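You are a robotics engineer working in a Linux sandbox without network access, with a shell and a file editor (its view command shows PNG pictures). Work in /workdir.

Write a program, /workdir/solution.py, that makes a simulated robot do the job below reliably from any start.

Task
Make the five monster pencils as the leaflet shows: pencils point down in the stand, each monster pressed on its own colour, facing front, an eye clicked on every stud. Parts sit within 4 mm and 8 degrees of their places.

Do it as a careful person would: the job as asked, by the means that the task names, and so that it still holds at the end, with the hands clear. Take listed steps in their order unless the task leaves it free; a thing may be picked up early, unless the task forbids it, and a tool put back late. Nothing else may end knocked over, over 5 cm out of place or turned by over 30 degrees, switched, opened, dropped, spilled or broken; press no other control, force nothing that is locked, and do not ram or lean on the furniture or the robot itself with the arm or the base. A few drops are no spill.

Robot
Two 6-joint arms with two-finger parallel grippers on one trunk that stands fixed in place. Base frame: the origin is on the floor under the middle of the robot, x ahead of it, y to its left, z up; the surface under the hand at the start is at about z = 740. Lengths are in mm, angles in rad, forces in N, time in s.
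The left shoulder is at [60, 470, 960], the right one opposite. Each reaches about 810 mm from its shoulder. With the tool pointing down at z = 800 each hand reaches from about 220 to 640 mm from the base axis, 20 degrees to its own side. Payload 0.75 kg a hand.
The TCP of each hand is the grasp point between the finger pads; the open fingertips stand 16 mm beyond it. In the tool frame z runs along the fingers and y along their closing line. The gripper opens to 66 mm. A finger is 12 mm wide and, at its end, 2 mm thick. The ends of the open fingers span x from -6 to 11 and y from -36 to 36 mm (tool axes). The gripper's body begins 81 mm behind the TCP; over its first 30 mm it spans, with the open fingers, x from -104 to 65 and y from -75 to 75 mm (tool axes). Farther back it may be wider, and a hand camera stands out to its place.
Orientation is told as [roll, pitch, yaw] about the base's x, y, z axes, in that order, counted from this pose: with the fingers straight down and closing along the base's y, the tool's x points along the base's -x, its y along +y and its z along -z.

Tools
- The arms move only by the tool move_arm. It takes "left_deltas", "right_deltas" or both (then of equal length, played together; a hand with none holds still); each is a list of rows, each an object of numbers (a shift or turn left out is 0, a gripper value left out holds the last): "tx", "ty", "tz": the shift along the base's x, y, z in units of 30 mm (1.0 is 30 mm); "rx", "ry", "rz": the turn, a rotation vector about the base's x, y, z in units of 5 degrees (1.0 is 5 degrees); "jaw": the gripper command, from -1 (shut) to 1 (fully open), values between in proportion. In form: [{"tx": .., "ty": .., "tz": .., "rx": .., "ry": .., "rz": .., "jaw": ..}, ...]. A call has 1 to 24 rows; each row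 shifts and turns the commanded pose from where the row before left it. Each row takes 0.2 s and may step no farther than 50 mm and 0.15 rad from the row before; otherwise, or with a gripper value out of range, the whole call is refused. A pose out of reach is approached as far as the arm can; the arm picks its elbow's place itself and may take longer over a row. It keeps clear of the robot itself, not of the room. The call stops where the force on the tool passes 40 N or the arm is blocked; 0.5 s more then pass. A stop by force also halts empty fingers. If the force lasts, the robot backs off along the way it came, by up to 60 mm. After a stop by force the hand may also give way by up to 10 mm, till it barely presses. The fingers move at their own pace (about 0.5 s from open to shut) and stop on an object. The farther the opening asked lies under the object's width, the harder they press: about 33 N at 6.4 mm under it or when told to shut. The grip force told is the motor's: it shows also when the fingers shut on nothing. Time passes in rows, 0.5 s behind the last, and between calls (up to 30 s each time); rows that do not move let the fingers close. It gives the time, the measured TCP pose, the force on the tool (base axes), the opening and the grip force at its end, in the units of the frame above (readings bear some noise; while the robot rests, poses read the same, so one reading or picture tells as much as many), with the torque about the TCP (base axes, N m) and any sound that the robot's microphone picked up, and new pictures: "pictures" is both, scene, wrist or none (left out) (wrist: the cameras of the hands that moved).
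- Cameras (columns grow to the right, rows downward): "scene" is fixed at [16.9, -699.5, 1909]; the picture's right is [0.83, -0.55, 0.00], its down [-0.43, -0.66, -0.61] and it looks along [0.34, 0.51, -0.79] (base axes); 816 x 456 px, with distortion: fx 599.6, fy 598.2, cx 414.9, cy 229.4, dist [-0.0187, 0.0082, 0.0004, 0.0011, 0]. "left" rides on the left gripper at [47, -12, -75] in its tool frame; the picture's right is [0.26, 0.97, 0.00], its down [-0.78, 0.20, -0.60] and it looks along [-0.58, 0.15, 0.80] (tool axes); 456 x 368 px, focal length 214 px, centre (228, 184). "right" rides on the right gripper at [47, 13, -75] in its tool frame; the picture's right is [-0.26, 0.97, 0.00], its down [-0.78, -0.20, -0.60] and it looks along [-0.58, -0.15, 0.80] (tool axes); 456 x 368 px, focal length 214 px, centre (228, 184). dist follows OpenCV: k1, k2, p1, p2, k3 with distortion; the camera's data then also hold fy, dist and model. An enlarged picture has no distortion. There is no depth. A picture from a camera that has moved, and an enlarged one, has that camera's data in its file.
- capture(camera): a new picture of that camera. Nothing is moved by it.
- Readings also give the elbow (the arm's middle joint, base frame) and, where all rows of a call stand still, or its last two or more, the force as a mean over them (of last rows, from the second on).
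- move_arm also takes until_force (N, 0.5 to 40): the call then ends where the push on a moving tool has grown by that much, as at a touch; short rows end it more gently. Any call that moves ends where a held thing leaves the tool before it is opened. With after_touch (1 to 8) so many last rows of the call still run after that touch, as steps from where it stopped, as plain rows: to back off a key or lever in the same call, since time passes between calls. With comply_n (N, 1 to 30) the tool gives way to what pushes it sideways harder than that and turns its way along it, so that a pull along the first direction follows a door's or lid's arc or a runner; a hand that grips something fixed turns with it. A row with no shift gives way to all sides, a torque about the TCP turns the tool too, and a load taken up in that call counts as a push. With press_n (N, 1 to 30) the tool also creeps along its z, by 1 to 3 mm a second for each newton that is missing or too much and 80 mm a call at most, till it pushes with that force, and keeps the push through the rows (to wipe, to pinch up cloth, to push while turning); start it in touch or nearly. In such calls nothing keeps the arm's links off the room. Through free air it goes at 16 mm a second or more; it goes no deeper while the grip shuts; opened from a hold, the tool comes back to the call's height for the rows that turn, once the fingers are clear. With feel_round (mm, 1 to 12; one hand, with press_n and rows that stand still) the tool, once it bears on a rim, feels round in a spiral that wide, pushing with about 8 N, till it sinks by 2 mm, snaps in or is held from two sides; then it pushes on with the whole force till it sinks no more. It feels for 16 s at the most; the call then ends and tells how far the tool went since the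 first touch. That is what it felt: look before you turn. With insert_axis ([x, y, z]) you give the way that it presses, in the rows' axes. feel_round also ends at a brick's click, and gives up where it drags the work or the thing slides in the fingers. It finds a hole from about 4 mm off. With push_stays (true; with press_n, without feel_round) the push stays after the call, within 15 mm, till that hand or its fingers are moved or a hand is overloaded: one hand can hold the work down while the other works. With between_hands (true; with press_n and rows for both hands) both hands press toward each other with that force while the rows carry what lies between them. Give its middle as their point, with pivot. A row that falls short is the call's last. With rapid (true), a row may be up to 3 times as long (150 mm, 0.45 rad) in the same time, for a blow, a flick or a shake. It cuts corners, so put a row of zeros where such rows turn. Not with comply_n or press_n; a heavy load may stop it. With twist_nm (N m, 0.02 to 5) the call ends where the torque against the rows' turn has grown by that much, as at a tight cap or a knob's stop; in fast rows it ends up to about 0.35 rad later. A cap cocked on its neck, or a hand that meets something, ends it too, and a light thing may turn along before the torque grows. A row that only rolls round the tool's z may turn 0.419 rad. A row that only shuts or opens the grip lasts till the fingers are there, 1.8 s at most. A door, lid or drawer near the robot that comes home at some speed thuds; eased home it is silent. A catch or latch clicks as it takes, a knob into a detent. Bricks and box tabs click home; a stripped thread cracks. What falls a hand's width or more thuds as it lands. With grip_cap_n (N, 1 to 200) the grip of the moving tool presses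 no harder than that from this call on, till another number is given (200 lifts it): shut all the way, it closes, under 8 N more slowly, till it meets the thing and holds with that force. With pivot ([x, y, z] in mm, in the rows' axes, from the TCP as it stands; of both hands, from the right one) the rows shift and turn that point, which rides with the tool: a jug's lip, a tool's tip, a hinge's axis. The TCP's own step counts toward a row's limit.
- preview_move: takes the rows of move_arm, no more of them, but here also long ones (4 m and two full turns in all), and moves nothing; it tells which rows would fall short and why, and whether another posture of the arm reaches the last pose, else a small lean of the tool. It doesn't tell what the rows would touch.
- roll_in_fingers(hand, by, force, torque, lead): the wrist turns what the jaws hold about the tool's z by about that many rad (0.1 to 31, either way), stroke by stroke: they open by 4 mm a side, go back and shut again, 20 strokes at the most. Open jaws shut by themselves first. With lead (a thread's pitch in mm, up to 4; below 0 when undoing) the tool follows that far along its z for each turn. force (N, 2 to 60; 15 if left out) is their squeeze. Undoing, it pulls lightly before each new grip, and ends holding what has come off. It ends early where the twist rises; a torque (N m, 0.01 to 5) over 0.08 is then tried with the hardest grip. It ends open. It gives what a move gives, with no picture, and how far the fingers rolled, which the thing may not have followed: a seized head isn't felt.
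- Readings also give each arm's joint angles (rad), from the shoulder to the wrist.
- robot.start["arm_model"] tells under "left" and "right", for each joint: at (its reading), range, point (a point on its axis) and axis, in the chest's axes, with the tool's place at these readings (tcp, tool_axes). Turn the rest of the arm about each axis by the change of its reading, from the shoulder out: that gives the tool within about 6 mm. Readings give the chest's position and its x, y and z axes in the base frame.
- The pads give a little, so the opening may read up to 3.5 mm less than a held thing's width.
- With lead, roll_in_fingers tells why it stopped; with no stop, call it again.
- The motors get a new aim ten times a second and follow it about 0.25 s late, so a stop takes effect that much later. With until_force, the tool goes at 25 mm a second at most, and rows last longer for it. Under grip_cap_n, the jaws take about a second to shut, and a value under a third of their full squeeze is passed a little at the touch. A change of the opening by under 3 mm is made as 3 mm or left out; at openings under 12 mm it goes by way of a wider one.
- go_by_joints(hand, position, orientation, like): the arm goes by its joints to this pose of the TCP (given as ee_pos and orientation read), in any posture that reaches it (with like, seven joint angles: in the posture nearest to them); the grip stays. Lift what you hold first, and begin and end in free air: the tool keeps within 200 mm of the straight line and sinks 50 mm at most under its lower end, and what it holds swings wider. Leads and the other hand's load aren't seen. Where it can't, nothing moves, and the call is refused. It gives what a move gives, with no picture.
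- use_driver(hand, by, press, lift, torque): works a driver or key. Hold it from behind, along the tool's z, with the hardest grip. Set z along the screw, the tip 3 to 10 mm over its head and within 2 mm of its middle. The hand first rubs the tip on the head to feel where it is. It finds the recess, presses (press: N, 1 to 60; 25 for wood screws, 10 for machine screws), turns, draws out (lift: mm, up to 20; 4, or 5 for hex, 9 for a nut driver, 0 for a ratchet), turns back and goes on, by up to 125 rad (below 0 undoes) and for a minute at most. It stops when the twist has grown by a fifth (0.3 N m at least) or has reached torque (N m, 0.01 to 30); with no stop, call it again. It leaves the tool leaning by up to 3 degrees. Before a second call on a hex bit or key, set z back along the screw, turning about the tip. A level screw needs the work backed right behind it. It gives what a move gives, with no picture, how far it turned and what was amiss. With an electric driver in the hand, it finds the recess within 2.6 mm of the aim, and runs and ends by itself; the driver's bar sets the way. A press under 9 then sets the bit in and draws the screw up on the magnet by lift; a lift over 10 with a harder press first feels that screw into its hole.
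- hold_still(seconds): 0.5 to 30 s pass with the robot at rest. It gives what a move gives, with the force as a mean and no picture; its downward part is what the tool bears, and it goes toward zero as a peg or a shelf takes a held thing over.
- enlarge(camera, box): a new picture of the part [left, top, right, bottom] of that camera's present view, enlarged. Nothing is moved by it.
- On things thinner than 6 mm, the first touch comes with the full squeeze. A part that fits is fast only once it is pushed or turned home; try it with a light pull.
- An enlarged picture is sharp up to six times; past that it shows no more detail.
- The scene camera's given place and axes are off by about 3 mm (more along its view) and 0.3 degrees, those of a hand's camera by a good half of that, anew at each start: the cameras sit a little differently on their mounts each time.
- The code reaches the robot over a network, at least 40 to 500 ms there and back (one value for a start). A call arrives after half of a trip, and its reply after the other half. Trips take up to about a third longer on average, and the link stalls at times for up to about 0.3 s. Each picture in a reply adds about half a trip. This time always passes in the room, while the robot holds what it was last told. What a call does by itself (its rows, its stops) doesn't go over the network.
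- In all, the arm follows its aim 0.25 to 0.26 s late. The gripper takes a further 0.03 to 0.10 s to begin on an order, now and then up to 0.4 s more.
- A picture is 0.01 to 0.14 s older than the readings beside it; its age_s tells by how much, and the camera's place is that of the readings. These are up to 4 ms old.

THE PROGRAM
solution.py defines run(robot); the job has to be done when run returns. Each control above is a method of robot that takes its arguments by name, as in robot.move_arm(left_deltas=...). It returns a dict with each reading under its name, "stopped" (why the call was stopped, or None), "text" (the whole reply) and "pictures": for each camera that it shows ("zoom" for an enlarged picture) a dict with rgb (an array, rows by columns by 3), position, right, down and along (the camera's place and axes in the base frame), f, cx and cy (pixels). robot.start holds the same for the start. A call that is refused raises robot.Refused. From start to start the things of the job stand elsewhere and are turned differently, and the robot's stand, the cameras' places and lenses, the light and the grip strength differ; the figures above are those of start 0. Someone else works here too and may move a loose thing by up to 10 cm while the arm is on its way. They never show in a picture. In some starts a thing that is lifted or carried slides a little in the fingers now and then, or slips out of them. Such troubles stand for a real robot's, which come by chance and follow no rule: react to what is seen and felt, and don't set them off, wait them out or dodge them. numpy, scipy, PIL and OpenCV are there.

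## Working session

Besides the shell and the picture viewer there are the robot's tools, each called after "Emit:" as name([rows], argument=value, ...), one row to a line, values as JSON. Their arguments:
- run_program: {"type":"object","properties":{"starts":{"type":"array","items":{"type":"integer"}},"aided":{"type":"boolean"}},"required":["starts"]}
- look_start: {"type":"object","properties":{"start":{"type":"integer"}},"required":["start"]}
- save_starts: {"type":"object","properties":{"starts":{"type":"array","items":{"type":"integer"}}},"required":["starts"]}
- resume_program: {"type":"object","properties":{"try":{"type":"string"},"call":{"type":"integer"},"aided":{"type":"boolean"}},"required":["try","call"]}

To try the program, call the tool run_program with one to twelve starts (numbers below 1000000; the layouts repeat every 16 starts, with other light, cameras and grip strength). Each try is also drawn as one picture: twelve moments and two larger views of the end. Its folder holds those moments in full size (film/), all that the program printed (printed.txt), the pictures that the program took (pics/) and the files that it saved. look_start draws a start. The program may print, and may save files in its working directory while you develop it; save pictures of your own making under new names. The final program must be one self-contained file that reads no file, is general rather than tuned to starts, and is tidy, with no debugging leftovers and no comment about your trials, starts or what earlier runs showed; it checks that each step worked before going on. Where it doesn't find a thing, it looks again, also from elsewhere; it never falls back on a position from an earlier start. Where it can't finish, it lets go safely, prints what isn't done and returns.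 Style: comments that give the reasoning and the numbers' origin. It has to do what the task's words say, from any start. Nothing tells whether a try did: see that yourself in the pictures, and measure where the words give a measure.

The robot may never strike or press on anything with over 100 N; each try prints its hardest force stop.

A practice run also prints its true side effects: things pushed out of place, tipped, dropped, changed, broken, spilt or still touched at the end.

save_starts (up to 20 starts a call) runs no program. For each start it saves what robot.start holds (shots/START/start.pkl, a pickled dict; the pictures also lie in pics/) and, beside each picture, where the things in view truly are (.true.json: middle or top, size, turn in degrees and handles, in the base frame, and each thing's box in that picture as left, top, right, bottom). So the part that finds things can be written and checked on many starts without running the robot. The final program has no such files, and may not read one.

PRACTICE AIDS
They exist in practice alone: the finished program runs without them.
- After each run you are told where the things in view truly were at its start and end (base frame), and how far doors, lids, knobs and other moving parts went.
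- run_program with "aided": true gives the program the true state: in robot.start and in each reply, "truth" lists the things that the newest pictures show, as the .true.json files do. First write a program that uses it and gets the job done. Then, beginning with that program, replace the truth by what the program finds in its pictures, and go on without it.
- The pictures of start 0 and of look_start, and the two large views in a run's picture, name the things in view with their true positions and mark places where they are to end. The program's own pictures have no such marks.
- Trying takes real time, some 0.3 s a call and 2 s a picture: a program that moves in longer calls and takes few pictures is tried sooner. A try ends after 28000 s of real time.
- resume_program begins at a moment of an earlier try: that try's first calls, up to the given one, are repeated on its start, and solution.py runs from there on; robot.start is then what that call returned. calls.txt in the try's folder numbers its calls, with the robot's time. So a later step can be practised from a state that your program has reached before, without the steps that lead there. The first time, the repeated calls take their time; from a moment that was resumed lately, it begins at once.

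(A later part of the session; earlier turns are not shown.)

```bash
cd /workdir && cat src/a_geo.py src/b_arm.py
```

```text
"""Make the five monster pencils: pencils into the stand, monsters onto them, eyes onto the studs.

Lengths are in mm, angles in rad unless a name or comment says degrees, all in the base frame.
"""
import itertools
from typing import NamedTuple

import cv2
import numpy as np
from scipy.sparse import coo_matrix
from scipy.sparse.csgraph import connected_components
from scipy.spatial.transform import Rotation
import pickle, time, os  #dev
np.set_printoptions(suppress=True, precision=1, linewidth=200)  #dev
OUT = open(os.environ.get('LOGF', 'o.txt'), 'w', buffering=1)  #dev
def log(*a): print(*[round(float(x), 2) if isinstance(x, (float, np.floating)) else x for x in a], file=OUT)  #dev

# ---------------------------------------------------------------- geometry

UP = np.array([0., 0., 1.])
DOWNWARD = np.diag([-1., 1., -1.])      # the tool's axes where its orientation reads [0, 0, 0]
norm = np.linalg.norm


class Trouble(Exception):
    """A step could not be done as planned; the message says what was seen."""


class Missing(Trouble):
    """A thing is not where it was last seen."""


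def ramp(x, zero, one):
    return np.clip((x - zero) / (one - zero), 0, 1)


def unit(v):
    return v / norm(v, axis=-1, keepdims=True)


def turn(axis, angle):
    """Rotation about base axis 0, 1 or 2; an array of angles gives an array of matrices."""
    i, j = (axis + 1) % 3, (axis + 2) % 3
    R = np.zeros(np.shape(angle) + (3, 3))
    R[..., axis, axis] = 1
    R[..., i, i] = R[..., j, j] = np.cos(angle)
    R[..., j, i] = np.sin(angle)
    R[..., i, j] = -np.sin(angle)
    return R


def rotation(vector):
    return Rotation.from_rotvec(vector).as_matrix()


def turn_between(R0, R1):
    """Rotation vector, in base axes, that takes R0 to R1."""
    return Rotation.from_matrix(R1 @ np.swapaxes(R0, -1, -2)).as_rotvec()


def tool(azimuth, tilt, roll=0):
    """Tool axes, from degrees: the fingers lean `tilt` from straight down toward `azimuth`.

    With roll 0 they close level and the hand's camera is on the underside.
    """
    a, t, r = (np.radians(x) for x in (azimuth, tilt, roll))
    return turn(2, a) @ turn(1, -t) @ DOWNWARD @ turn(2, r)


def heading(v):
    return np.arctan2(v[..., 1], v[..., 0])


def wrap(angle):
    return (angle + np.pi) % (2 * np.pi) - np.pi


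def combinations(*values):
    """Every combination of the given values, as one flat array for each argument."""
    return [g.ravel() for g in np.meshgrid(*values, indexing='ij')]


def solid(centre, half=(0, 0, 0), radius=0., axes=np.eye(3)):
    """A box of the given half sizes, grown by `radius`: so also a ball or a rod."""
    return np.r_[centre, half, radius, axes.ravel()]


def rod(a, b, radius):
    z = unit(b - a)
    x = unit(np.cross(z, [0.36, 0.48, 0.8]))
    return solid((a + b) / 2, (0, 0, norm(b - a) / 2), radius, np.stack([x, np.cross(z, x), z], 1))


def distance(points, solids):
    """How far each point is from the nearest of the solids; below zero inside one."""
    best = np.full(points.shape[:-1], np.inf)
    for s in solids:
        beyond = np.abs((points - s[:3]) @ s[7:].reshape(3, 3)) - s[3:6]
        d = np.sqrt((np.maximum(beyond, 0) ** 2).sum(-1)) + np.minimum(beyond.max(-1), 0) - s[6]
        best = np.minimum(best, d)
    return best


# ---------------------------------------------------------------- the arms

# Link lengths and joint ranges are those of robot.start["arm_model"], less its idle third joint.
# The wrist's pitch is kept above 0.25 and the elbow above 0.6: where two axes line up, or the
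# arm is straight, rows fall short.
UPPER_ARM = np.array([59.55, 0., 300.])
FOREARM, HAND = 300., 199.7
LOWEST = np.array([-3.0, -1.75, 0.6, -2.98, 0.25, -2.98])
HIGHEST = np.array([3.0, 1.17, 2.95, 2.98, 2.1, 2.98])
# Measured on the joints: how far an aim has to reverse before the joint follows (friction),
# how far a joint hangs under its aim, and how far it gives for each N mm of load.
PLAY = np.array([5, 34, 12, 7, 7, 7]) * 1e-3
SAG = np.array([0, 16, 5, 0, 2, 0]) * 1e-3
GIVE = np.array([4, 5, 1.5, 17, 3.5, 40]) * 1e-6
OPEN = 66.
PARKED = np.array([0.25, -0.5, 2.1, 0., 1.3, 0.2])      # drawn back, high over its own side


def hand_balls(side, gap):
    """Balls (x, y, z, radius in tool axes) that fill the hand at an opening.

    A finger is a wedge, 12 wide and 2.5 thick at its end and 58 by 20 at its root. Behind the
    fingers come their rail, the motor, the camera on one side and its counterweight on the other.
    """
    balls = []
    for z, across, finger in itertools.product((14.8, 11, 6, 0, -9, -21, -36, -54), (-1, 0, 1), (-1, 1)):
        back = 17 - z
        radius = 1.25 + 0.128 * back
        balls.append((2.5 - 0.035 * back + across * (5.7 + 0.33 * back - radius),
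                      finger * (gap / 2 + 1.25 + 0.238 * back), z, radius))
    balls += [(x, y, -84, 13) for x in (-6, 18) for y in np.linspace(-63, 63, 8)]
    balls += [(-3, 0, z, 40) for z in (-125, -160, -200)]
    balls += [(53, 15 * side, -81, 17), (38, 12 * side, -95, 16), (-82, 0, -105, 30), (-50, 0, -120, 22)]
    return np.array(balls, float)


def way_out(R):
    """The way off a part: in the plane between the pads, half way between upward and backward."""
    return unit(UP - R[2, 1] * R[:, 1] - R[:, 2])


class Grip(NamedTuple):
    """A part's origin and axes in the tool's axes; or arrays of them, for many grips."""
    at: np.ndarray
    axes: np.ndarray

    def pose(self, place, axes):
        """The tool's pose when the part has this one."""
        R = axes @ np.swapaxes(self.axes, -1, -2)
        return place - (R @ self.at[..., None])[..., 0], R

    def only(self, index):
        return Grip(self.at[index], self.axes[index])


class Arm:
    """One arm: its kinematics, what it must keep clear of, and its moves.

    `q` are the true joint angles (the readings plus the calibrated offsets). The tool
    move_arm takes shifts of a commanded pose; `aim` is that pose, kept as joint readings.
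    """

    def __init__(self, rig, name):
        self.rig, self.name = rig, name
        self.side = 1 if name == 'right' else -1
        self.shoulder = np.array([60., -470. * self.side, 960.])
        self.offset = np.zeros(6)
        self.slack = np.zeros(6)        # which end of its play each joint lies at
        self.held = self.origin = None      # the part in the hand and where it lay
        self.grip = self.imprint = None     # how it sits there and how it looked when gripped
        self.balance = np.ones(3)       # the camera's white balance
        self.reading = None
        start = rig.robot.start
        self.read(start)
        self.aim = self.reading.copy()
        p, R = self.pose()
        camera = (start.get('pictures') or {}).get(name) or rig.robot.capture(camera=name)['pictures'][name]  #dev
        #final camera = start['pictures'][name]
        axes = Rotation.from_matrix(np.stack([camera[k] for k in ('right', 'down', 'along')], 1)).as_matrix()
        self.mount = self.told_mount = R.T @ (camera['position'] - p), R.T @ axes
        self.lens = camera['f'], np.array([camera['cx'], camera['cy']]), np.array(camera['rgb'].shape[1::-1])

    # -- kinematics

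    def chain(self, q):
        """Elbow, wrist, TCP and tool axes for one set of joint angles or an array of them."""
        waist = turn(2, self.side * q[..., 0])
        elbow = self.shoulder + waist @ turn(1, q[..., 1]) @ UPPER_ARM
        forearm = waist @ turn(1, q[..., 1] + q[..., 2])
        wrist = elbow + FOREARM * forearm[..., 2]
        R = forearm @ turn(2, self.side * q[..., 3]) @ turn(1, q[..., 4]) @ turn(2, self.side * q[..., 5])
        return elbow, wrist, wrist + HAND * R[..., 2], R

    def joints(self, p, R):
        """Joint angles for tool poses, elbow up and wrist pitched forward; NaN out of reach."""
        w = p - HAND * R[..., 2] - self.shoulder
        upper, crank = norm(UPPER_ARM), np.arctan2(UPPER_ARM[0], UPPER_ARM[2])
        bend = np.arccos(np.clip(((w * w).sum(-1) - upper ** 2 - FOREARM ** 2) / (2 * upper * FOREARM), -1, 1))
        lean = (np.arctan2(norm(w[..., :2], axis=-1), w[..., 2])
                - np.arctan2(FOREARM * np.sin(bend), upper + FOREARM * np.cos(bend)))
        M = np.swapaxes(turn(2, heading(w)) @ turn(1, lean + bend), -1, -2) @ R
        q = np.stack([self.side * heading(w), lean - crank, bend + crank,
                      self.side * np.arctan2(M[..., 1, 2], M[..., 0, 2]), np.arccos(np.clip(M[..., 2, 2], -1, 1)),
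                      self.side * np.arctan2(M[..., 2, 1], -M[..., 2, 0])], -1)
        return np.where(((q > LOWEST) & (q < HIGHEST)).all(-1, keepdims=True), q, np.nan)

    def jacobian(self, q, point=np.zeros(3)):
        """Shift of a point of the tool (three rows) and its turn (three more) for each joint."""
        _, _, p, R = self.chain(np.r_[[q], q + 1e-5 * np.eye(6)])
        p = p + R @ point
        return np.c_[p[1:] - p[0], turn_between(R[0], R[1:])].T / 1e-5

    @staticmethod
    def strain(q):
        """Zero well within the joints' ranges, one at an end of one, infinite out of reach."""
        margin = np.minimum(q - LOWEST, HIGHEST - q)
        return np.nan_to_num((np.maximum(1 - margin / 0.35, 0) ** 2).sum(-1), nan=np.inf)

    @property
    def q(self):
        return self.reading + self.offset

    def pose(self):
        return self.chain(self.q)[2:]

    def where(self, point):
        p, R = self.pose()
        return p + R @ point

    def local(self, point):
        p, R = self.pose()
        return R.T @ (point - p)

    def read(self, reply):
        """Take over a reply. The joint readings are coarse (1.5 mrad), so the told pose refines them."""
        q = np.delete(reply[self.name + '_joint angles'], 2)
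        _, _, p, R = self.chain(q)
        told = Rotation.from_euler('xyz', reply[self.name + '_orientation']).as_matrix() @ DOWNWARD
        weight = 1 / np.repeat([0.12, 1e-3, 6e-4], [3, 3, 6])
        miss = np.r_[reply[self.name + '_ee_pos'] - p, turn_between(R, told), np.zeros(6)]
        q = q + np.linalg.lstsq(np.r_[self.jacobian(q), np.eye(6)] * weight[:, None], miss * weight, rcond=None)[0]
        if self.reading is not None:    # a joint that creeps toward its aim uses up its slack
            self.slack = np.clip(self.slack - (q - self.reading), -PLAY / 2, PLAY / 2)
        self.reading = q
        self.gap = reply[self.name + '_finger_gap']
        self.force = np.array(reply.get(self.name + '_mean force', reply[self.name + '_force']))
        if self.held:
            self.held.move(self.where(self.grip.at), self.pose()[1] @ self.grip.axes)

    def hold(self, part):
        """Note that the part, where it now is, rides with the tool."""
        self.held, self.grip = part, Grip(self.local(part.place), self.pose()[1].T @ part.axes)
        part.known = False

    def lose(self):
        """Note that the hand is empty; gives what it held."""
        part, self.held, self.grip = self.held, None, None
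        return part

    # -- keeping clear

    def solids(self, q=None):
        """This arm as an obstacle for the other one."""
        elbow, wrist, p, R = self.chain(self.q if q is None else q)
        half = self.gap / 2
        return ([rod(self.shoulder, elbow, 55), rod(elbow, wrist, 48), rod(wrist, p - 125 * R[:, 2], 42),
                 solid(p + R @ [6, 0, -84], (24, 75, 12), 0, R),
                 solid(p + R @ [0, 0, -50], (24, half + 22, 22), 3, R),
                 solid(p + R @ [2, 0, -18], (15, half + 12, 12), 2, R),
                 solid(p + R @ [2, 0, 5], (9, half + 5, 11), 1, R)]
                + [solid(p + R @ b[:3], radius=b[3]) for b in hand_balls(self.side, 0)[-4:]])

    def balls(self):
        """Balls that fill the hand as it now is, and then its load."""
        balls = hand_balls(self.side, self.gap)
        if self.held:
            load = self.held.balls()
            balls = np.r_[balls, np.c_[self.grip.at + load[:, :3] @ self.grip.axes.T, load[:, 3]]]
        return balls

    def clearance(self, q, solids, gap=None):
        """Least distance of hand, forearm and load from the solids; -inf for a pose out of reach.

        With a gap, it is that of the hand alone at this opening.
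        """
        q = np.atleast_2d(q)
        clear = np.full(len(q), -np.inf)
        reached = ~np.isnan(q[:, 0])
        elbow, wrist, p, R = self.chain(q[reached])
        balls = self.balls() if gap is None else hand_balls(self.side, gap)
        forearm = elbow[:, None] + np.linspace(0, 0.85, 6)[:, None] * (wrist - elbow)[:, None]
        points = np.concatenate([p[:, None] + balls[:, :3] @ np.swapaxes(R, 1, 2), forearm], 1)
        clear[reached] = (distance(points, solids) - np.r_[balls[:, 3], np.full(6, 45)]).min(1, initial=np.inf)
        return clear

    def obstacles(self, without=()):
        return self.rig.world.solids((self.held, *without)) + self.rig.other(self).solids()

    def between(self, q0, q1, step):
        """Joint angles from q0 (left out) to q1, so close that no part of the hand moves over `step`."""
        lever = np.array([650, 650, 480, 220, 220, 130])
        n = int(max(norm((q1 - q0) * lever) / step, np.abs(q1 - q0).sum() / 0.145)) + 1   # a row turns 0.15 at most
        return q0 + (q1 - q0) * np.arange(1, n + 1)[:, None] / n

    def route(self, goal, solids):
        """Corners of a clear way in joint space: straight, or by random poses above the two ends."""
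        ends = np.array([self.q, goal])
        at_ends = self.clearance(ends, solids)
        tcp = self.chain(ends)[2]

        def clear(q0, q1, strict):
            # 22 mm covers the arm's lag and sag; next to an end the room there has to do
            way = self.between(q0, q1, 14)
            from_ends = norm(self.chain(way)[2][:, None] - tcp, axis=2)
            wanted = np.minimum((at_ends - 3 + 0.25 * strict * from_ends).min(1), 12 + 10 * strict)
            return (self.clearance(way, solids) > wanted).all()

        if clear(*ends, 1):
            return [goal]
        rng = np.random.default_rng(self.rig.calls)
        trees = [[[ends[0]]], [[ends[1]]]]
        for attempt in range(900):
            k, strict, wild = attempt % 2, ramp(attempt, 700, 60), rng.random()
            branch = trees[k][rng.integers(len(trees[k]))] if attempt % 6 > 1 and attempt > 30 else trees[k][0]
            _, _, p, R = self.chain(branch[-1])
            via = self.joints(p + rng.uniform([-120, -60, 0], [30, 60, 140]) * [wild, wild, 1],
                              rotation(rng.normal(0, 0.15 * wild, 3)) @ R)
            if np.isnan(via[0]) or attempt % 5 == 4:
                via = branch[-1] + rng.uniform(0.1, 0.7, 6) * (PARKED - branch[-1])
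            if not clear(branch[-1], via, strict):
                continue
            trees[k].append(branch + [via])
            for far in trees[1 - k][:1] + trees[1 - k][1:][-3:]:
                if clear(via, far[-1], strict):
                    corners = trees[k][-1] + far[::-1]
                    if attempt > 60: log('  route attempts', attempt)  #dev
                    return (corners[::-1] if k else corners)[1:]
        raise Trouble('no clear way for the %s arm' % self.name)

    # -- moving

    def send(self, aims, hold=0, jaw=None, **options):
        """Play joint aims as rows, then `hold` still rows. Gives the last reply."""
        _, _, p, R = self.chain(np.array([self.aim, *aims]))
        rows = []
        if len(aims):
            steps = np.c_[np.diff(p, axis=0) / 30, np.degrees(turn_between(R[:-1], R[1:])) / 5]
            rows = [dict(zip(('tx', 'ty', 'tz', 'rx', 'ry', 'rz'), step)) for step in steps.tolist()]
        rows += [{'tx': 0.} for _ in range(hold)]
        if jaw is not None:
            rows[0]['jaw'] = float(np.clip(2 * jaw / OPEN - 1, -1, 1))
        for first in range(0, len(rows), 24):
            reply = self.rig.call('move_arm', **{self.name + '_deltas': rows[first:first + 24]}, **options)
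            if reply['stopped']:        # the robot then takes the measured pose as the commanded one
                self.aim, self.slack = self.reading.copy(), np.zeros(6)
                raise Trouble('the %s arm was stopped: %s' % (self.name, reply['stopped']))
        if len(aims):
            self.aim = aims[-1].copy()
        return reply

    def follow(self, way, step, anew=False, **options):
        """Go through true joint angles. Each aim leads its joint by half the play, so none lags.

        A short move keeps the sag that the arm has now; a long one (`anew`) starts from the usual.
        """
        hang = -SAG if anew else self.aim - self.reading - self.slack
        slack, last, aims = self.slack, self.q, [self.aim]
        for q, size in zip(way, np.broadcast_to(step, len(way))):
            slack, last = np.clip(slack + 6 * (q - last), -PLAY / 2, PLAY / 2), q
            aims += list(self.between(aims[-1], q - self.offset + hang + slack, min(size, 28)))
        reply = self.send(aims[1:], **options)
        self.slack = slack
        return reply

    def travel(self, goal, without=(), **options):
        """Go to joint angles by a clear way, slowly where things are near."""
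        if np.isnan(goal).any():
            raise Trouble('the %s arm cannot reach its goal' % self.name)
        solids = self.obstacles(without)
        corners = [self.q] + self.route(goal, solids)
        way = np.concatenate([self.between(a, b, 24) for a, b in zip(corners, corners[1:])])
        room = self.clearance(way, solids)
        log('  travel', self.name, self.chain(goal)[2], len(corners) - 2, 'room', room.min())  #dev
        self.follow(way, np.clip(0.6 * room, 8, 28), anew=True, **options)
        if np.abs(self.aim - self.reading).max() > 0.12:     # twice the most lag: a row fell short
            log('   lag', (self.aim - self.reading) * 1000, self.reading * 10)  #dev
            self.aim, self.slack = self.reading - SAG, np.zeros(6)
            raise Trouble('the %s arm did not get where it was sent' % self.name)

    def straight(self, p, R):
        """Joint angles along a straight line of the tool, about every 5 mm."""
        p0, R0 = self.pose()
        swing = turn_between(R0, R)
        share = np.linspace(0, 1, int(max(norm(p - p0) / 5, norm(swing) / 0.03)) + 2)[1:, None]
        return self.joints(p0 + share * (p - p0), rotation(share * swing) @ R0)

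    def slide(self, p, R=None, step=10, **options):
        """Move the tool straight to a pose, `step` mm a row."""
        way = self.straight(p, self.pose()[1] if R is None else R)
        if np.isnan(way).any() or np.abs(np.diff(np.r_[[self.q], way], axis=0)).max() > 0.4:
            raise Trouble('the %s arm cannot go straight there' % self.name)
        stride = max(1, int(step / 8))
        return self.follow(way[::-stride][::-1], 1.6 * step, **options)

    def retreat(self, shift):
        """Move the tool straight by so much, or as far as it reaches."""
        p, R = self.pose()
        way = self.straight(p + shift, R)
        way = way[np.logical_and.accumulate(np.abs(np.diff(np.r_[[self.q], way], axis=0)).max(1) < 0.2)]
        self.follow(way, 13, hold=1)

    def nudge(self, point, target, R, within, sink=0.):
        """One correction of a point of the tool toward a target, by the readings.

        A joint that has to reverse first crosses its play, which is uncertain; so this uses the
        set of joints that promises the least miss, in units of `within`, that doubt counted in.
        With `sink`, the shoulder lowers the aim by so much while the others keep the line.
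        """
        J, within = self.jacobian(self.q, point), np.array(within)
        miss = np.r_[target - self.where(point), turn_between(self.pose()[1], R)]
        used, drive = np.array(list(itertools.product((0., 1.), repeat=6))), np.zeros(6)
        if sink:
            drive[1] = sink / -J[2, 1]
            used, miss, within[2] = used[used[:, 1] == 0], miss - J @ drive, np.inf
            drive[1] += 0.8 * (np.sign(sink) * PLAY[1] / 2 - self.slack[1])
        J, miss = J / within[:, None], miss / within
        Js = J * used[:, None]
        moves = np.linalg.solve(np.swapaxes(Js, 1, 2) @ Js + 100 * np.eye(6), (miss @ Js)[..., None])[..., 0]
        cross = (np.sign(moves) * PLAY / 2 - self.slack) * used
        doubt = norm(J, axis=0) * (0.12 * np.abs(cross) + 0.15 * np.abs(moves))
        best = np.argmin(((moves @ J.T - miss) ** 2 + doubt ** 2).sum(1))
        change, before, slack = drive + moves[best] + 0.7 * cross[best], self.reading, self.slack
        reply = self.send(self.between(self.aim, self.aim + change, 20), hold=1)
        went = self.reading - before
        self.slack = np.where((np.abs(went) > 2e-3) & (went * change > 0), np.sign(change) * PLAY / 2,
                              np.clip(slack + change - went, -PLAY / 2, PLAY / 2))
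        return reply

    def settle(self, point, target, R, within, tries):
        """Correct till the miss (three shifts, three turns) is within bounds, or the tries are used up."""
        for attempt in range(tries + 1):
            miss = np.r_[target - self.where(point), turn_between(self.pose()[1], R)]
            if (np.abs(miss) < within).all() or attempt == tries:
                log('   settle', self.name, attempt, miss[:3], np.degrees(miss[3:]))  #dev
                return
            self.nudge(point, target, R, within)

    def drift(self, point):
        """How the tool turns for each mm that a point of it sinks while the wrist's joints rest."""
        J = self.jacobian(self.q, point)
        return J[3:, :3] @ np.linalg.solve(J[:3, :3], -UP)

    def give(self, point):
        """How far the shoulder gives for each newton that pushes a point of the tool upward."""
        return GIVE[1] * -self.jacobian(self.q, point)[2, 1]

    def lag(self, point):
        """The shoulder's lag behind its aim, as a push downward at a point of the tool; friction is in it."""
        return (self.aim - self.reading)[1] / self.give(point)

    def relax(self, point, friction):
        """Aim at where the arm is, so that it pushes no more and stays when it lets go.

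        `friction` is the lag at which the arm sank through free air.
        """
        self.slack, hang = np.array([0, PLAY[1] / 6, 0, 0, 0, 0]), -SAG
        hang[1] = friction * self.give(point) - PLAY[1] / 3
        self.send(self.between(self.aim, self.reading + hang, 20), hold=1)

    def draw(self, point, way, far):
        """Raise a point of the tool by `far` along a line, keeping to it by the readings.

        A part that has clicked is never pulled: it would bring its pencil along.
        """
        start, R = self.where(point), self.pose()[1]
        for _ in range(int(far / 6) + 4):
            risen = self.where(point)[2] - start[2]
            if risen > far or self.held and self.rig.clicked():
                break
            self.nudge(point, start + way * (risen + 5) / way[2], R, (0.6, 0.6, 1, 0.012, 0.012, 0.03), -6)
            log('    draw', self.where(point) - start - way * (self.where(point)[2] - start[2]) / way[2], self.where(point)[2] - start[2], np.degrees(turn_between(R, self.pose()[1])), self.force)  #dev

    def fingers(self, gap, **options):
        return self.send([], hold=4, jaw=gap, **options)

    def park(self):
        if norm(self.q - PARKED) > 0.2:
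            self.travel(PARKED)

    # -- its camera

    def view(self, picture, reading=None):
        _, _, p, R = self.chain(self.q if reading is None else reading + self.offset)
        view = View(picture, p + R @ self.mount[0], R @ self.mount[1], self.balance)
        balls = hand_balls(self.side, self.gap)[:48]
        for finger in balls[0::2], balls[1::2]:
            skin = finger[:, None, :3] + (finger[:, None, 3:] + 1) * np.r_[np.eye(3), -np.eye(3)]
            outline = np.clip(view.project(p + skin.reshape(-1, 3) @ R.T), -9999, 9999)
            cv2.fillConvexPoly(view.open, cv2.convexHull(outline.astype(np.int32)), 0)
        return view

    def picture(self):
        """The whole picture, taken at rest."""
        return self.send([], hold=1, pictures='wrist')['pictures'][self.name]

    def pixel(self, point):
        """Where the camera shows a point of the tool, and how many pixels a mm is there (more off its axis)."""
        seen = (point - self.mount[0]) @ self.mount[1]
        (f, middle, _), deep = self.lens, np.maximum(seen[..., 2], 1)
        return f * seen[..., :2] / deep[..., None] + middle, f * norm(seen, axis=-1) / deep ** 2

    def outlook(self, points):
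        """How many mm round points of the tool the camera shows, past the fingers and the load."""
        at, large = self.pixel(points)
        balls = self.balls() if self.held else hand_balls(self.side, OPEN)
        balls = balls[balls[:, 2] > -60]
        sight, to_ball = points - self.mount[0], balls[:, :3] - self.mount[0]
        apart = np.arccos(unit(sight) @ unit(to_ball).T) - balls[:, 3] / norm(to_ball, axis=1)
        return np.minimum(np.minimum(at, self.lens[2] - at).min(1) / large, apart.min(1) * norm(sight, axis=1))

    def enlarged(self, point, half):
        """An enlarged picture of all within `half` mm of a point of the tool."""
        (at, large), size = self.pixel(point), self.lens[2]
        if (at < 0).any() or (at > size).any():
            raise Trouble('the %s camera does not face the thing' % self.name)
        scale = np.clip(2 * half * large / size[1], 1 / 6, 1)      # six times enlarged is as sharp as it gets
        corner = np.clip(at - size * scale / 2, 0, size * (1 - scale))
        box = np.r_[corner, corner + size * scale].round().astype(int).tolist()
        return self.rig.call('enlarge', camera=self.name, box=box)['pictures']['zoom']

    def zoom(self, point, half):
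        picture = self.enlarged(self.local(point), half)
        view, (_, _, p, R) = self.view(picture), self.chain(self.reading)
        view.place += picture['position'] - p - R @ self.told_mount[0]      # the arm creeps on after a move
        self.rig.kept(view)  #dev
        return view


class View:
    """A picture with the calibrated place and axes (right, down, along) of its camera.

    `open` marks what the hand's own fingers leave free.
    """

    def __init__(self, picture, place, axes, balance):
        self.rgb = np.minimum(picture['rgb'] * balance, 255).astype(np.uint8)
        self.place, self.axes, self.open = place, axes, np.ones(self.rgb.shape[:2], np.uint8)
        self.f, self.middle = picture['f'], np.array([picture['cx'], picture['cy']])

    def project(self, points):
        seen = (points - self.place) @ self.axes
        return self.f * seen[..., :2] / np.maximum(seen[..., 2:], 1e-3) + self.middle

    def rays(self, pixels):
        flat = (np.asarray(pixels) - self.middle) / self.f
        return unit(np.concatenate([flat, np.ones_like(flat[..., :1])], -1) @ self.axes.T)

    def sample(self, points, image=None):
        """The picture (or one made from it) at a 2D array of points; zero outside it."""
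        at = np.clip(self.project(points) - 0.5, -9, 9999).astype(np.float32)
        return cv2.remap(self.rgb if image is None else image, at[..., 0], at[..., 1], cv2.INTER_LINEAR)


class Rig:
    """The robot's two arms and the world that they work in."""

    def __init__(self, robot, world):
        self.robot, self.world, self.calls, self.heard = robot, world, 0, ''
        self.failures = 0       # attempts in a row that went wrong
        self.truth, self.nviews, self.tag = robot.start.get('truth'), 0, ''  #dev
        self.arms = Arm(self, 'left'), Arm(self, 'right')

    def other(self, arm):
        return self.arms[arm is self.arms[0]]

    def clicked(self):
        """Whether a snap was heard since a part was last gripped."""
        return 'snap' in self.heard

    def whim(self, shape):
        """Random costs that grow with each failure, so that the next attempt goes another way."""
        return min(self.failures, 4) * np.random.default_rng(self.calls).random(shape)

    def call(self, name, **arguments):
        try:
            reply = getattr(self.robot, name)(**arguments)
        except self.robot.Refused as refusal:
            raise Trouble('the robot refused: %s' % refusal) from refusal
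        self.calls += 1
        self.heard += ''.join(line for line in reply['text'].splitlines() if line.startswith('heard'))
        self.time = reply.get('time', getattr(self, 'time', 0))  #dev
        self.truth = reply.get('truth', self.truth)  #dev
        for line in reply['text'].split('\n'):  #dev
            if not line.startswith(('time', 'left_', 'right_', 'left: ', 'right: ', 'chest', 'taken', 'stops so', 'left joints', 'right joints')) and 'times; it' not in line: log('    >>', self.calls, line)  #dev
        if 'left_joint angles' in reply:
            for arm in self.arms:
                arm.read(reply)
        return reply

    def kept(self, view):  #dev
        self.nviews += 1; view.n = self.nviews; view.truth = self.truth; view.tag = self.tag; view.hands = [(a.pose(), a.gap) for a in self.arms]  #dev
        with open('views.pkl', 'ab') as f: pickle.dump({**view.__dict__, 'call': self.calls}, f)  #dev
        return view  #dev
```

```bash
cd /workdir && sed -n 118,165p src/k_job.py; cat src/f_close.py src/g_world.py
```

```text
def press(arm, point, target, R, friction, aside, depth):
    """Press on through a target till a snap is heard: with 26 N at most, and no deeper than `depth`."""
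    for _ in range(24):
        if (arm.rig.clicked() or arm.lag(point) > friction + 26 or arm.force[2] > 32
                or arm.where(point)[2] < target[2] - depth):
            break
        if arm.held.kind == 'eye' and has_slid(arm):     # off its pin, it would roll over in the fingers
            break
        arm.nudge(point, target, R, (aside, aside, 1, 0.015, 0.015, 0.015), 4)
        log('    press', arm.where(point) - target, np.degrees(turn_between(R, arm.pose()[1])), 'lag', arm.lag(point), arm.force)  #dev
    log('   CLICK' if arm.rig.clicked() else '   NO CLICK', arm.where(point) - target)  #dev


def round_about(R, far):
    """Where to aim, one try after the other: at the measured spot, and then `far` to four sides of it."""
    closing = far * unit(R[:, 1] * [1, 1, 0])
    return 0 * closing, np.cross(UP, closing), -np.cross(UP, closing), closing, -closing


def withdraw(arm, point, friction, target, over):
    """Take a part that has not gone in back to `over` the target. It may yet click as the push eases."""
    log('   BLOCKED')  #dev
    arm.relax(point, friction)
    arm.draw(point, UP, target[2] + over - arm.where(point)[2])
    check_hold(arm)


def put_down(arm, place, axes):
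    """Set the held part down on the mat and let go of it."""
    part, (p, R) = arm.held, arm.grip.pose(place, axes)
    arm.rig.other(arm).park()
    arm.travel(arm.joints(p + LIFT * UP, R), hold=1)
    check_hold(arm)
    let_go(arm, touch_down(arm, arm.grip.at, place, R, 6, 8, 3, 1.5))
    part.move(place, axes)


def fetch(rig, part, placing):
    """Get a part into a hand that can place it, by way of the mat if need be. Gives the arm."""
    for _ in range(3):
        if part.kind != 'pencil' and not part.known:
            (inspect_eye if part.kind == 'eye' else inspect_monster)(rig, part)
        arm, grip, stop = choose(rig, part, placing)
        take(arm, part, grip)
        if stop is None:
            return arm
        put_down(arm, *stop)
    raise Trouble('no hand can bring the %s to its place' % part)
# ---------------------------------------------------------------- finding things in close-ups

# A monster's own axes: x from its face to its back, z up, the origin 27 over its socket's mouth.
# An eye's are alike, with the origin in the middle of the ball.
SOCKET, FLANGE, STUD_APART = -27., 22., 11.5
EYE_RADIUS = 9.5
TWO_EYED = 'purple', 'orange', 'red'
DARK_MOUTHED = 'green', 'orange'


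def studs_of(colour):
    """Middles of the flanges' tops, in the monster's axes."""
    return np.array([[0, y, FLANGE] for y in ((STUD_APART, -STUD_APART) if colour in TWO_EYED else (0,))])


def pale(patch):
    """White plastic or yarn: hardly coloured, and not much darker than the brightest round it."""
    bright = np.percentile(patch.grey, 97)
    return ramp(patch.blur(patch.saturation, 0.2), 0.42, 0.22) * ramp(patch.grey, 0.2 * bright, 0.4 * bright)


def ball_score(patch):
    """An eye's ball: white, ribbed where mat and wall are smooth, and with a round edge."""
    shade = np.log(patch.grey + 20)
    filled = cv2.morphologyEx(shade, cv2.MORPH_CLOSE, np.ones((5, 5)))      # without the ribs' grooves
    undyed = ramp(patch.blur(patch.saturation, 0.3), 0.4, 0.2)
    ribs = patch.blur(filled - patch.blur(shade, 0.1), 0.3) * undyed
    ribs = np.clip(ribs / (np.percentile(ribs, 100 - 8 * min(1, 2000 / patch.step ** 2 / ribs.size)) + 1e-3), 0, 1)
    white = ramp(filled - np.percentile(filled, 97), -0.7, -0.2) * undyed
    from_middle = norm(patch.offsets(13), axis=2)
    disc = (from_middle < EYE_RADIUS + 0.3).astype(np.uint8)
    ribbed = patch.contrast(ribs, disc, 2.2) + patch.mean(ribs, disc) - patch.ring(ribs, 11, 14)
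    return (patch.rim(filled, from_middle < EYE_RADIUS, 0.3, 0.03) + ribbed / 2) * patch.mean(white, disc) ** 2


def stud_score(patch, colour):
    """The middle of a stud's flange, 12 across under a pin 5 high, by its white against the yarn."""
    yarn, stud = patch.tint(colour), patch.outline(11, cylinder(6, -2.3, 0), cylinder(2.2, 0, 5))
    return patch.contrast(pale(patch) * (1 - yarn) - yarn, stud, 2) / 2


def sight_ball(view, guess, reach):
    patch = Patch(view, guess, reach + 14)
    return patch.peak(ball_score(patch), reach)


def sight_stud(view, colour, guess, reach):
    patch = Patch(view, guess, reach + 14)
    return patch.peak(stud_score(patch, colour), reach)


def sight_crown(view, monster, guess, reach, turns=np.radians(np.arange(-12, 13, 4))):
    """The middle between a monster's studs, by these or by the eyes on them; and which turn fits."""
    patch, studs = Patch(view, guess, reach + 30), studs_of(monster.colour) * [1, 1, 0]
    scores = [ball_score(patch) if k in monster.eyes else stud_score(patch, monster.colour) for k in range(len(studs))]
    roots = np.sqrt(np.maximum(scores, 0))      # so that two faint studs count more than one plain one
    studs[list(monster.eyes), 2] = EYE_HEIGHT
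    # The guess may be 8 too near or too far, which is 6 per cent of the distance.
    found = [(patch.peak(np.mean([patch.seen_from(root, turn(2, angle) @ monster.axes @ stud * scale)
                                  for root, stud in zip(roots, studs)], 0) ** 2, reach), angle)
             for angle, scale in (itertools.product(turns, (0.94, 1, 1.06)) if len(studs) > 1 else [(0., 1)])]
    return max(found, key=lambda f: f[0].score)


def sight_pupil(view, guess, reach):
    """A pupil: a black bead, 6 across, with no black round it."""
    patch = Patch(view, guess, reach + 6)
    bright = np.percentile(patch.grey, 90)
    disc = (norm(patch.offsets(5), axis=2) < 3).astype(np.uint8)
    return patch.peak(patch.contrast(ramp(patch.grey, 0.42 * bright, 0.25 * bright) * patch.open, disc, 1.5), reach)


def sight_top(view, colour, guess, reach):
    """A standing pencil's blunt end: the lead, 2 across, in even, bare wood, with the painted shaft under it."""
    patch = Patch(view, guess, reach + 12)
    patch.grey = patch.rgb[..., 0] - 0.4 * np.minimum(patch.rgb[..., 2], patch.rgb[..., 0])     # a glinting lead is dark in this
    squash = abs(patch.sight[2])
    end, paint = patch.outline(12, cylinder(3.8, 0, 0)), patch.hued(colour) * ramp(patch.saturation, 0.1, 0.3)
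    shaft = patch.mean(paint, patch.outline(12, cylinder(2.8, -14, 0)) > end)       # sunlight may bleach it
    mean, square, saturation = (patch.ring(image, 1.6, 3, squash) for image in (patch.grey, patch.grey ** 2, patch.saturation))
    wood = np.interp(saturation, [0.04, 0.12, 0.55, 0.68], [0, 1, 1, 0])
    even = ramp(np.sqrt(np.abs(square - mean ** 2)) / (mean + 3), 0.25, 0.08)
    return patch.peak(patch.dark_spot(1, 2.2, squash) * wood * even * (0.9 + 0.6 * shaft), reach)


def sight_shaft(view, colour, guess, reach):
    """The middle of a standing pencil, 7.5 thick, at the height of the guess."""
    patch = Patch(view, guess, reach + 10)
    across, along = np.abs(np.moveaxis(patch.offsets(8), -1, 0))
    paint = patch.tint(colour)
    score = patch.mean(paint, (across < 3.7) & (along < 6)) - patch.mean(paint, (across > 3.7) & (across < 6) & (along < 6))
    return patch.peak(score * (np.abs(patch.at[..., 1]) < 0.1), reach)


def sight_foot(view, monster):
    """The middle of a held monster's flat underside, seen level: its outline is alike on both sides."""
    patch = Patch(view, monster.place + (SOCKET + 12) * UP, 32)
    yarn = patch.blur(patch.tint(monster.colour, 1.5), 1) > 0.7      # without its hair; the stand tinges it from below
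    middle = len(yarn) // 2

    def extent(lines):
        return np.logical_and.accumulate(lines, 1).sum(1) * patch.step

    under = np.median(extent(yarn.T[middle - 40:middle + 41, middle::-1]))
    band = yarn[np.abs(patch.at[:, 0, 1] + under - 7) < 4.5]      # the fingers end 15 over the underside
    right, left = extent(band[:, middle:]), extent(band[:, middle::-1])
    # Seen at a slant, the nearer end of an oval (half axes 19 and 13, or 19 and 17) looks larger.
    wide = monster.axes[:, 1]
    nearer = (190 if monster.colour in TWO_EYED else 70) * (wide @ patch.sight) * (wide @ patch.directions[0])
    across = np.median(right - left) / 2 + nearer / norm(patch.centre - view.place)
    log('   foot', under, across, np.std(right - left) / 2, np.median(right + left))  #dev
    whole = (right + left > 22) & (right + left < 50) & (np.abs(right - left - 2 * across) < 3.5)
    return Sighting(view.place, patch.centre + np.array([across, -under]) @ patch.directions, whole.mean() * (3 < under < 21))


def face_turn(view, colour, place, axes, turns):
    """Of these turns about its own z, the one that puts a monster's mouth where it shows; its plainness."""
    patch = Patch(view, place, 34)
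    depth, bulge = (16.5, 0.004) if colour in TWO_EYED else (18.5, 0.02)
    y, z = np.meshgrid(np.arange(-13.5, 14, 0.5), np.arange(-6.5, 7, 0.5))
    if colour in DARK_MOUTHED:      # a smile of black thread, 15 wide, with less colour than the yarn round it
        chroma = patch.value * patch.saturation
        thread = ramp(patch.blur(chroma, 0.3) / (patch.blur(chroma, 2.5) + 3), 0.85, 0.35)
        mouth, rest = (np.abs(y) < 7.5) & (np.abs(z + 2 - 0.075 * y * y) < 0.7), 1
    else:                           # a white zigzag
        yarn = np.median(patch.value[(patch.tint(colour) > 0.5) | (norm(patch.at, axis=2) < 3)])
        thread = patch.blur(ramp(patch.saturation, 0.42, 0.22) * ramp(patch.value, 0.6 * yarn, 0.9 * yarn), 0.5)
        mouth, rest = (np.abs(y) < 8.5) & (np.abs(z) < 3), 2
    body, found = patch.blur(patch.hued(colour), 1), [(0., 0.)]
    for angle, height in itertools.product(turns, np.arange(-15, -5, 0.5)):
        turned = axes @ turn(2, angle)
        if turned[:, 0] @ patch.sight > 0.55:
            sight = place + np.stack([bulge * y * y - depth, y, z + height], -1) @ turned.T - view.place
            on_patch = view.place + sight * ((place - view.place) @ patch.sight / (sight @ patch.sight))[..., None]
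            at = ((on_patch - place) @ patch.directions.T / patch.step + len(thread) // 2).astype(np.float32)
            seen, around = (cv2.remap(image, at, None, cv2.INTER_LINEAR) for image in (thread, body))
            found.append(((seen[mouth].mean() - rest * seen[~mouth].mean()) * around[~mouth].mean(), angle))
    scores, angles = np.array(found).T
    off = wrap(angles - angles[scores.argmax()])
    weight = np.maximum(scores - 0.8 * scores.max(), 0) * (np.abs(off) < 0.3) + 1e-12
    return angles[scores.argmax()] + weight @ off / weight.sum(), scores.max()


# ---------------------------------------------------------------- the things on the table

# Each kind as a rounded box in its own axes: half sizes and radius. A pencil's z runs from its
# point to its end.
BODIES = {'pencil': ((0, 0, 83.5), 4.), 'monster': ((4, 10, 9), 13.), 'eye': ((0, 0, 0), 9.5)}


class Part:
    """A pencil, monster or eye, with its origin and axes as last known."""

    def __init__(self, kind, colour, place=np.zeros(3), axes=np.eye(3)):
        self.kind, self.colour, self.place, self.axes = kind, colour, place, axes
        self.known = False      # it has had a close look since it was last moved
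        self.placed, self.doubt = False, 0.
        self.checked = False    # it has been seen in its place
        self.eyes, self.finished = {}, False    # of a monster: its eyes by their studs, and seen so

    def __str__(self):
        return '%s %s' % (self.colour, self.kind)

    def move(self, place, axes):
        """Note a new pose; the eyes on a monster go along."""
        self.place, self.axes = place, axes
        for stud, eye in self.eyes.items():
            eye.move(self.stud(stud) + EYE_HEIGHT * axes[:, 2], axes)

    def stud(self, index):
        return self.place + self.axes @ studs_of(self.colour)[index]

    def bare_studs(self):
        return [k for k in range(len(studs_of(self.colour))) if k not in self.eyes]

    def solid(self):
        return solid(self.place, *BODIES[self.kind], self.axes)

    def balls(self):
        """Balls that fill it, in its own axes."""
        half, radius = BODIES[self.kind]
        centres = np.transpose(combinations(*(np.linspace(-h, h, int(np.ceil(h / radius)) + 1) for h in half)))
        return np.c_[centres, np.full(len(centres), radius)]


def lying(way):
    """Axes of a lying pencil; its x, which is ahead once it stands, points down."""
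    return np.stack([-UP, np.cross(way, -UP), way], 1)


class World:
    """What is known of the table. Until it is surveyed, all up to 80 over it counts as solid."""

    def __init__(self):
        self.surveyed, self.level, self.holes = False, MAT, None
        self.pencils, self.monsters = ({c: Part(kind, c) for c in COLOURS} for kind in ('pencil', 'monster'))
        self.eyes, self.fixtures, self.pegs = [], [], {}
        self.blanks = []        # where an eye seemed to be and none was

    def parts(self):
        return [*self.pencils.values(), *self.monsters.values(), *self.eyes]

    def hole(self, colour):
        return self.holes[list(COLOURS).index(colour)]

    def front(self):
        """The stand's axes: x from its front to its back."""
        return turn(2, heading(self.holes[0] - self.holes[-1]) - np.pi / 2)

    def solids(self, without=()):
        """The mat, the robot's own plate (up to x 215 and z 833), the stand, and then all else."""
        mat = solid([600, 0, self.level - 500], (600, 1500, 500))
        plate = solid([-285, 0, 333], (500, 1500, 500), 4)
        if self.holes is None:
            return [mat, plate, solid([600, 0, MAT], (400, 1500, 80))]
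        stand = solid(self.holes.mean(0) - STAND_HEIGHT / 2 * UP, (*STAND_HALF, STAND_HEIGHT / 2), 0, self.front())
        return [mat, plate, stand] + self.fixtures + [part.solid() for part in self.parts() if part not in without]
```

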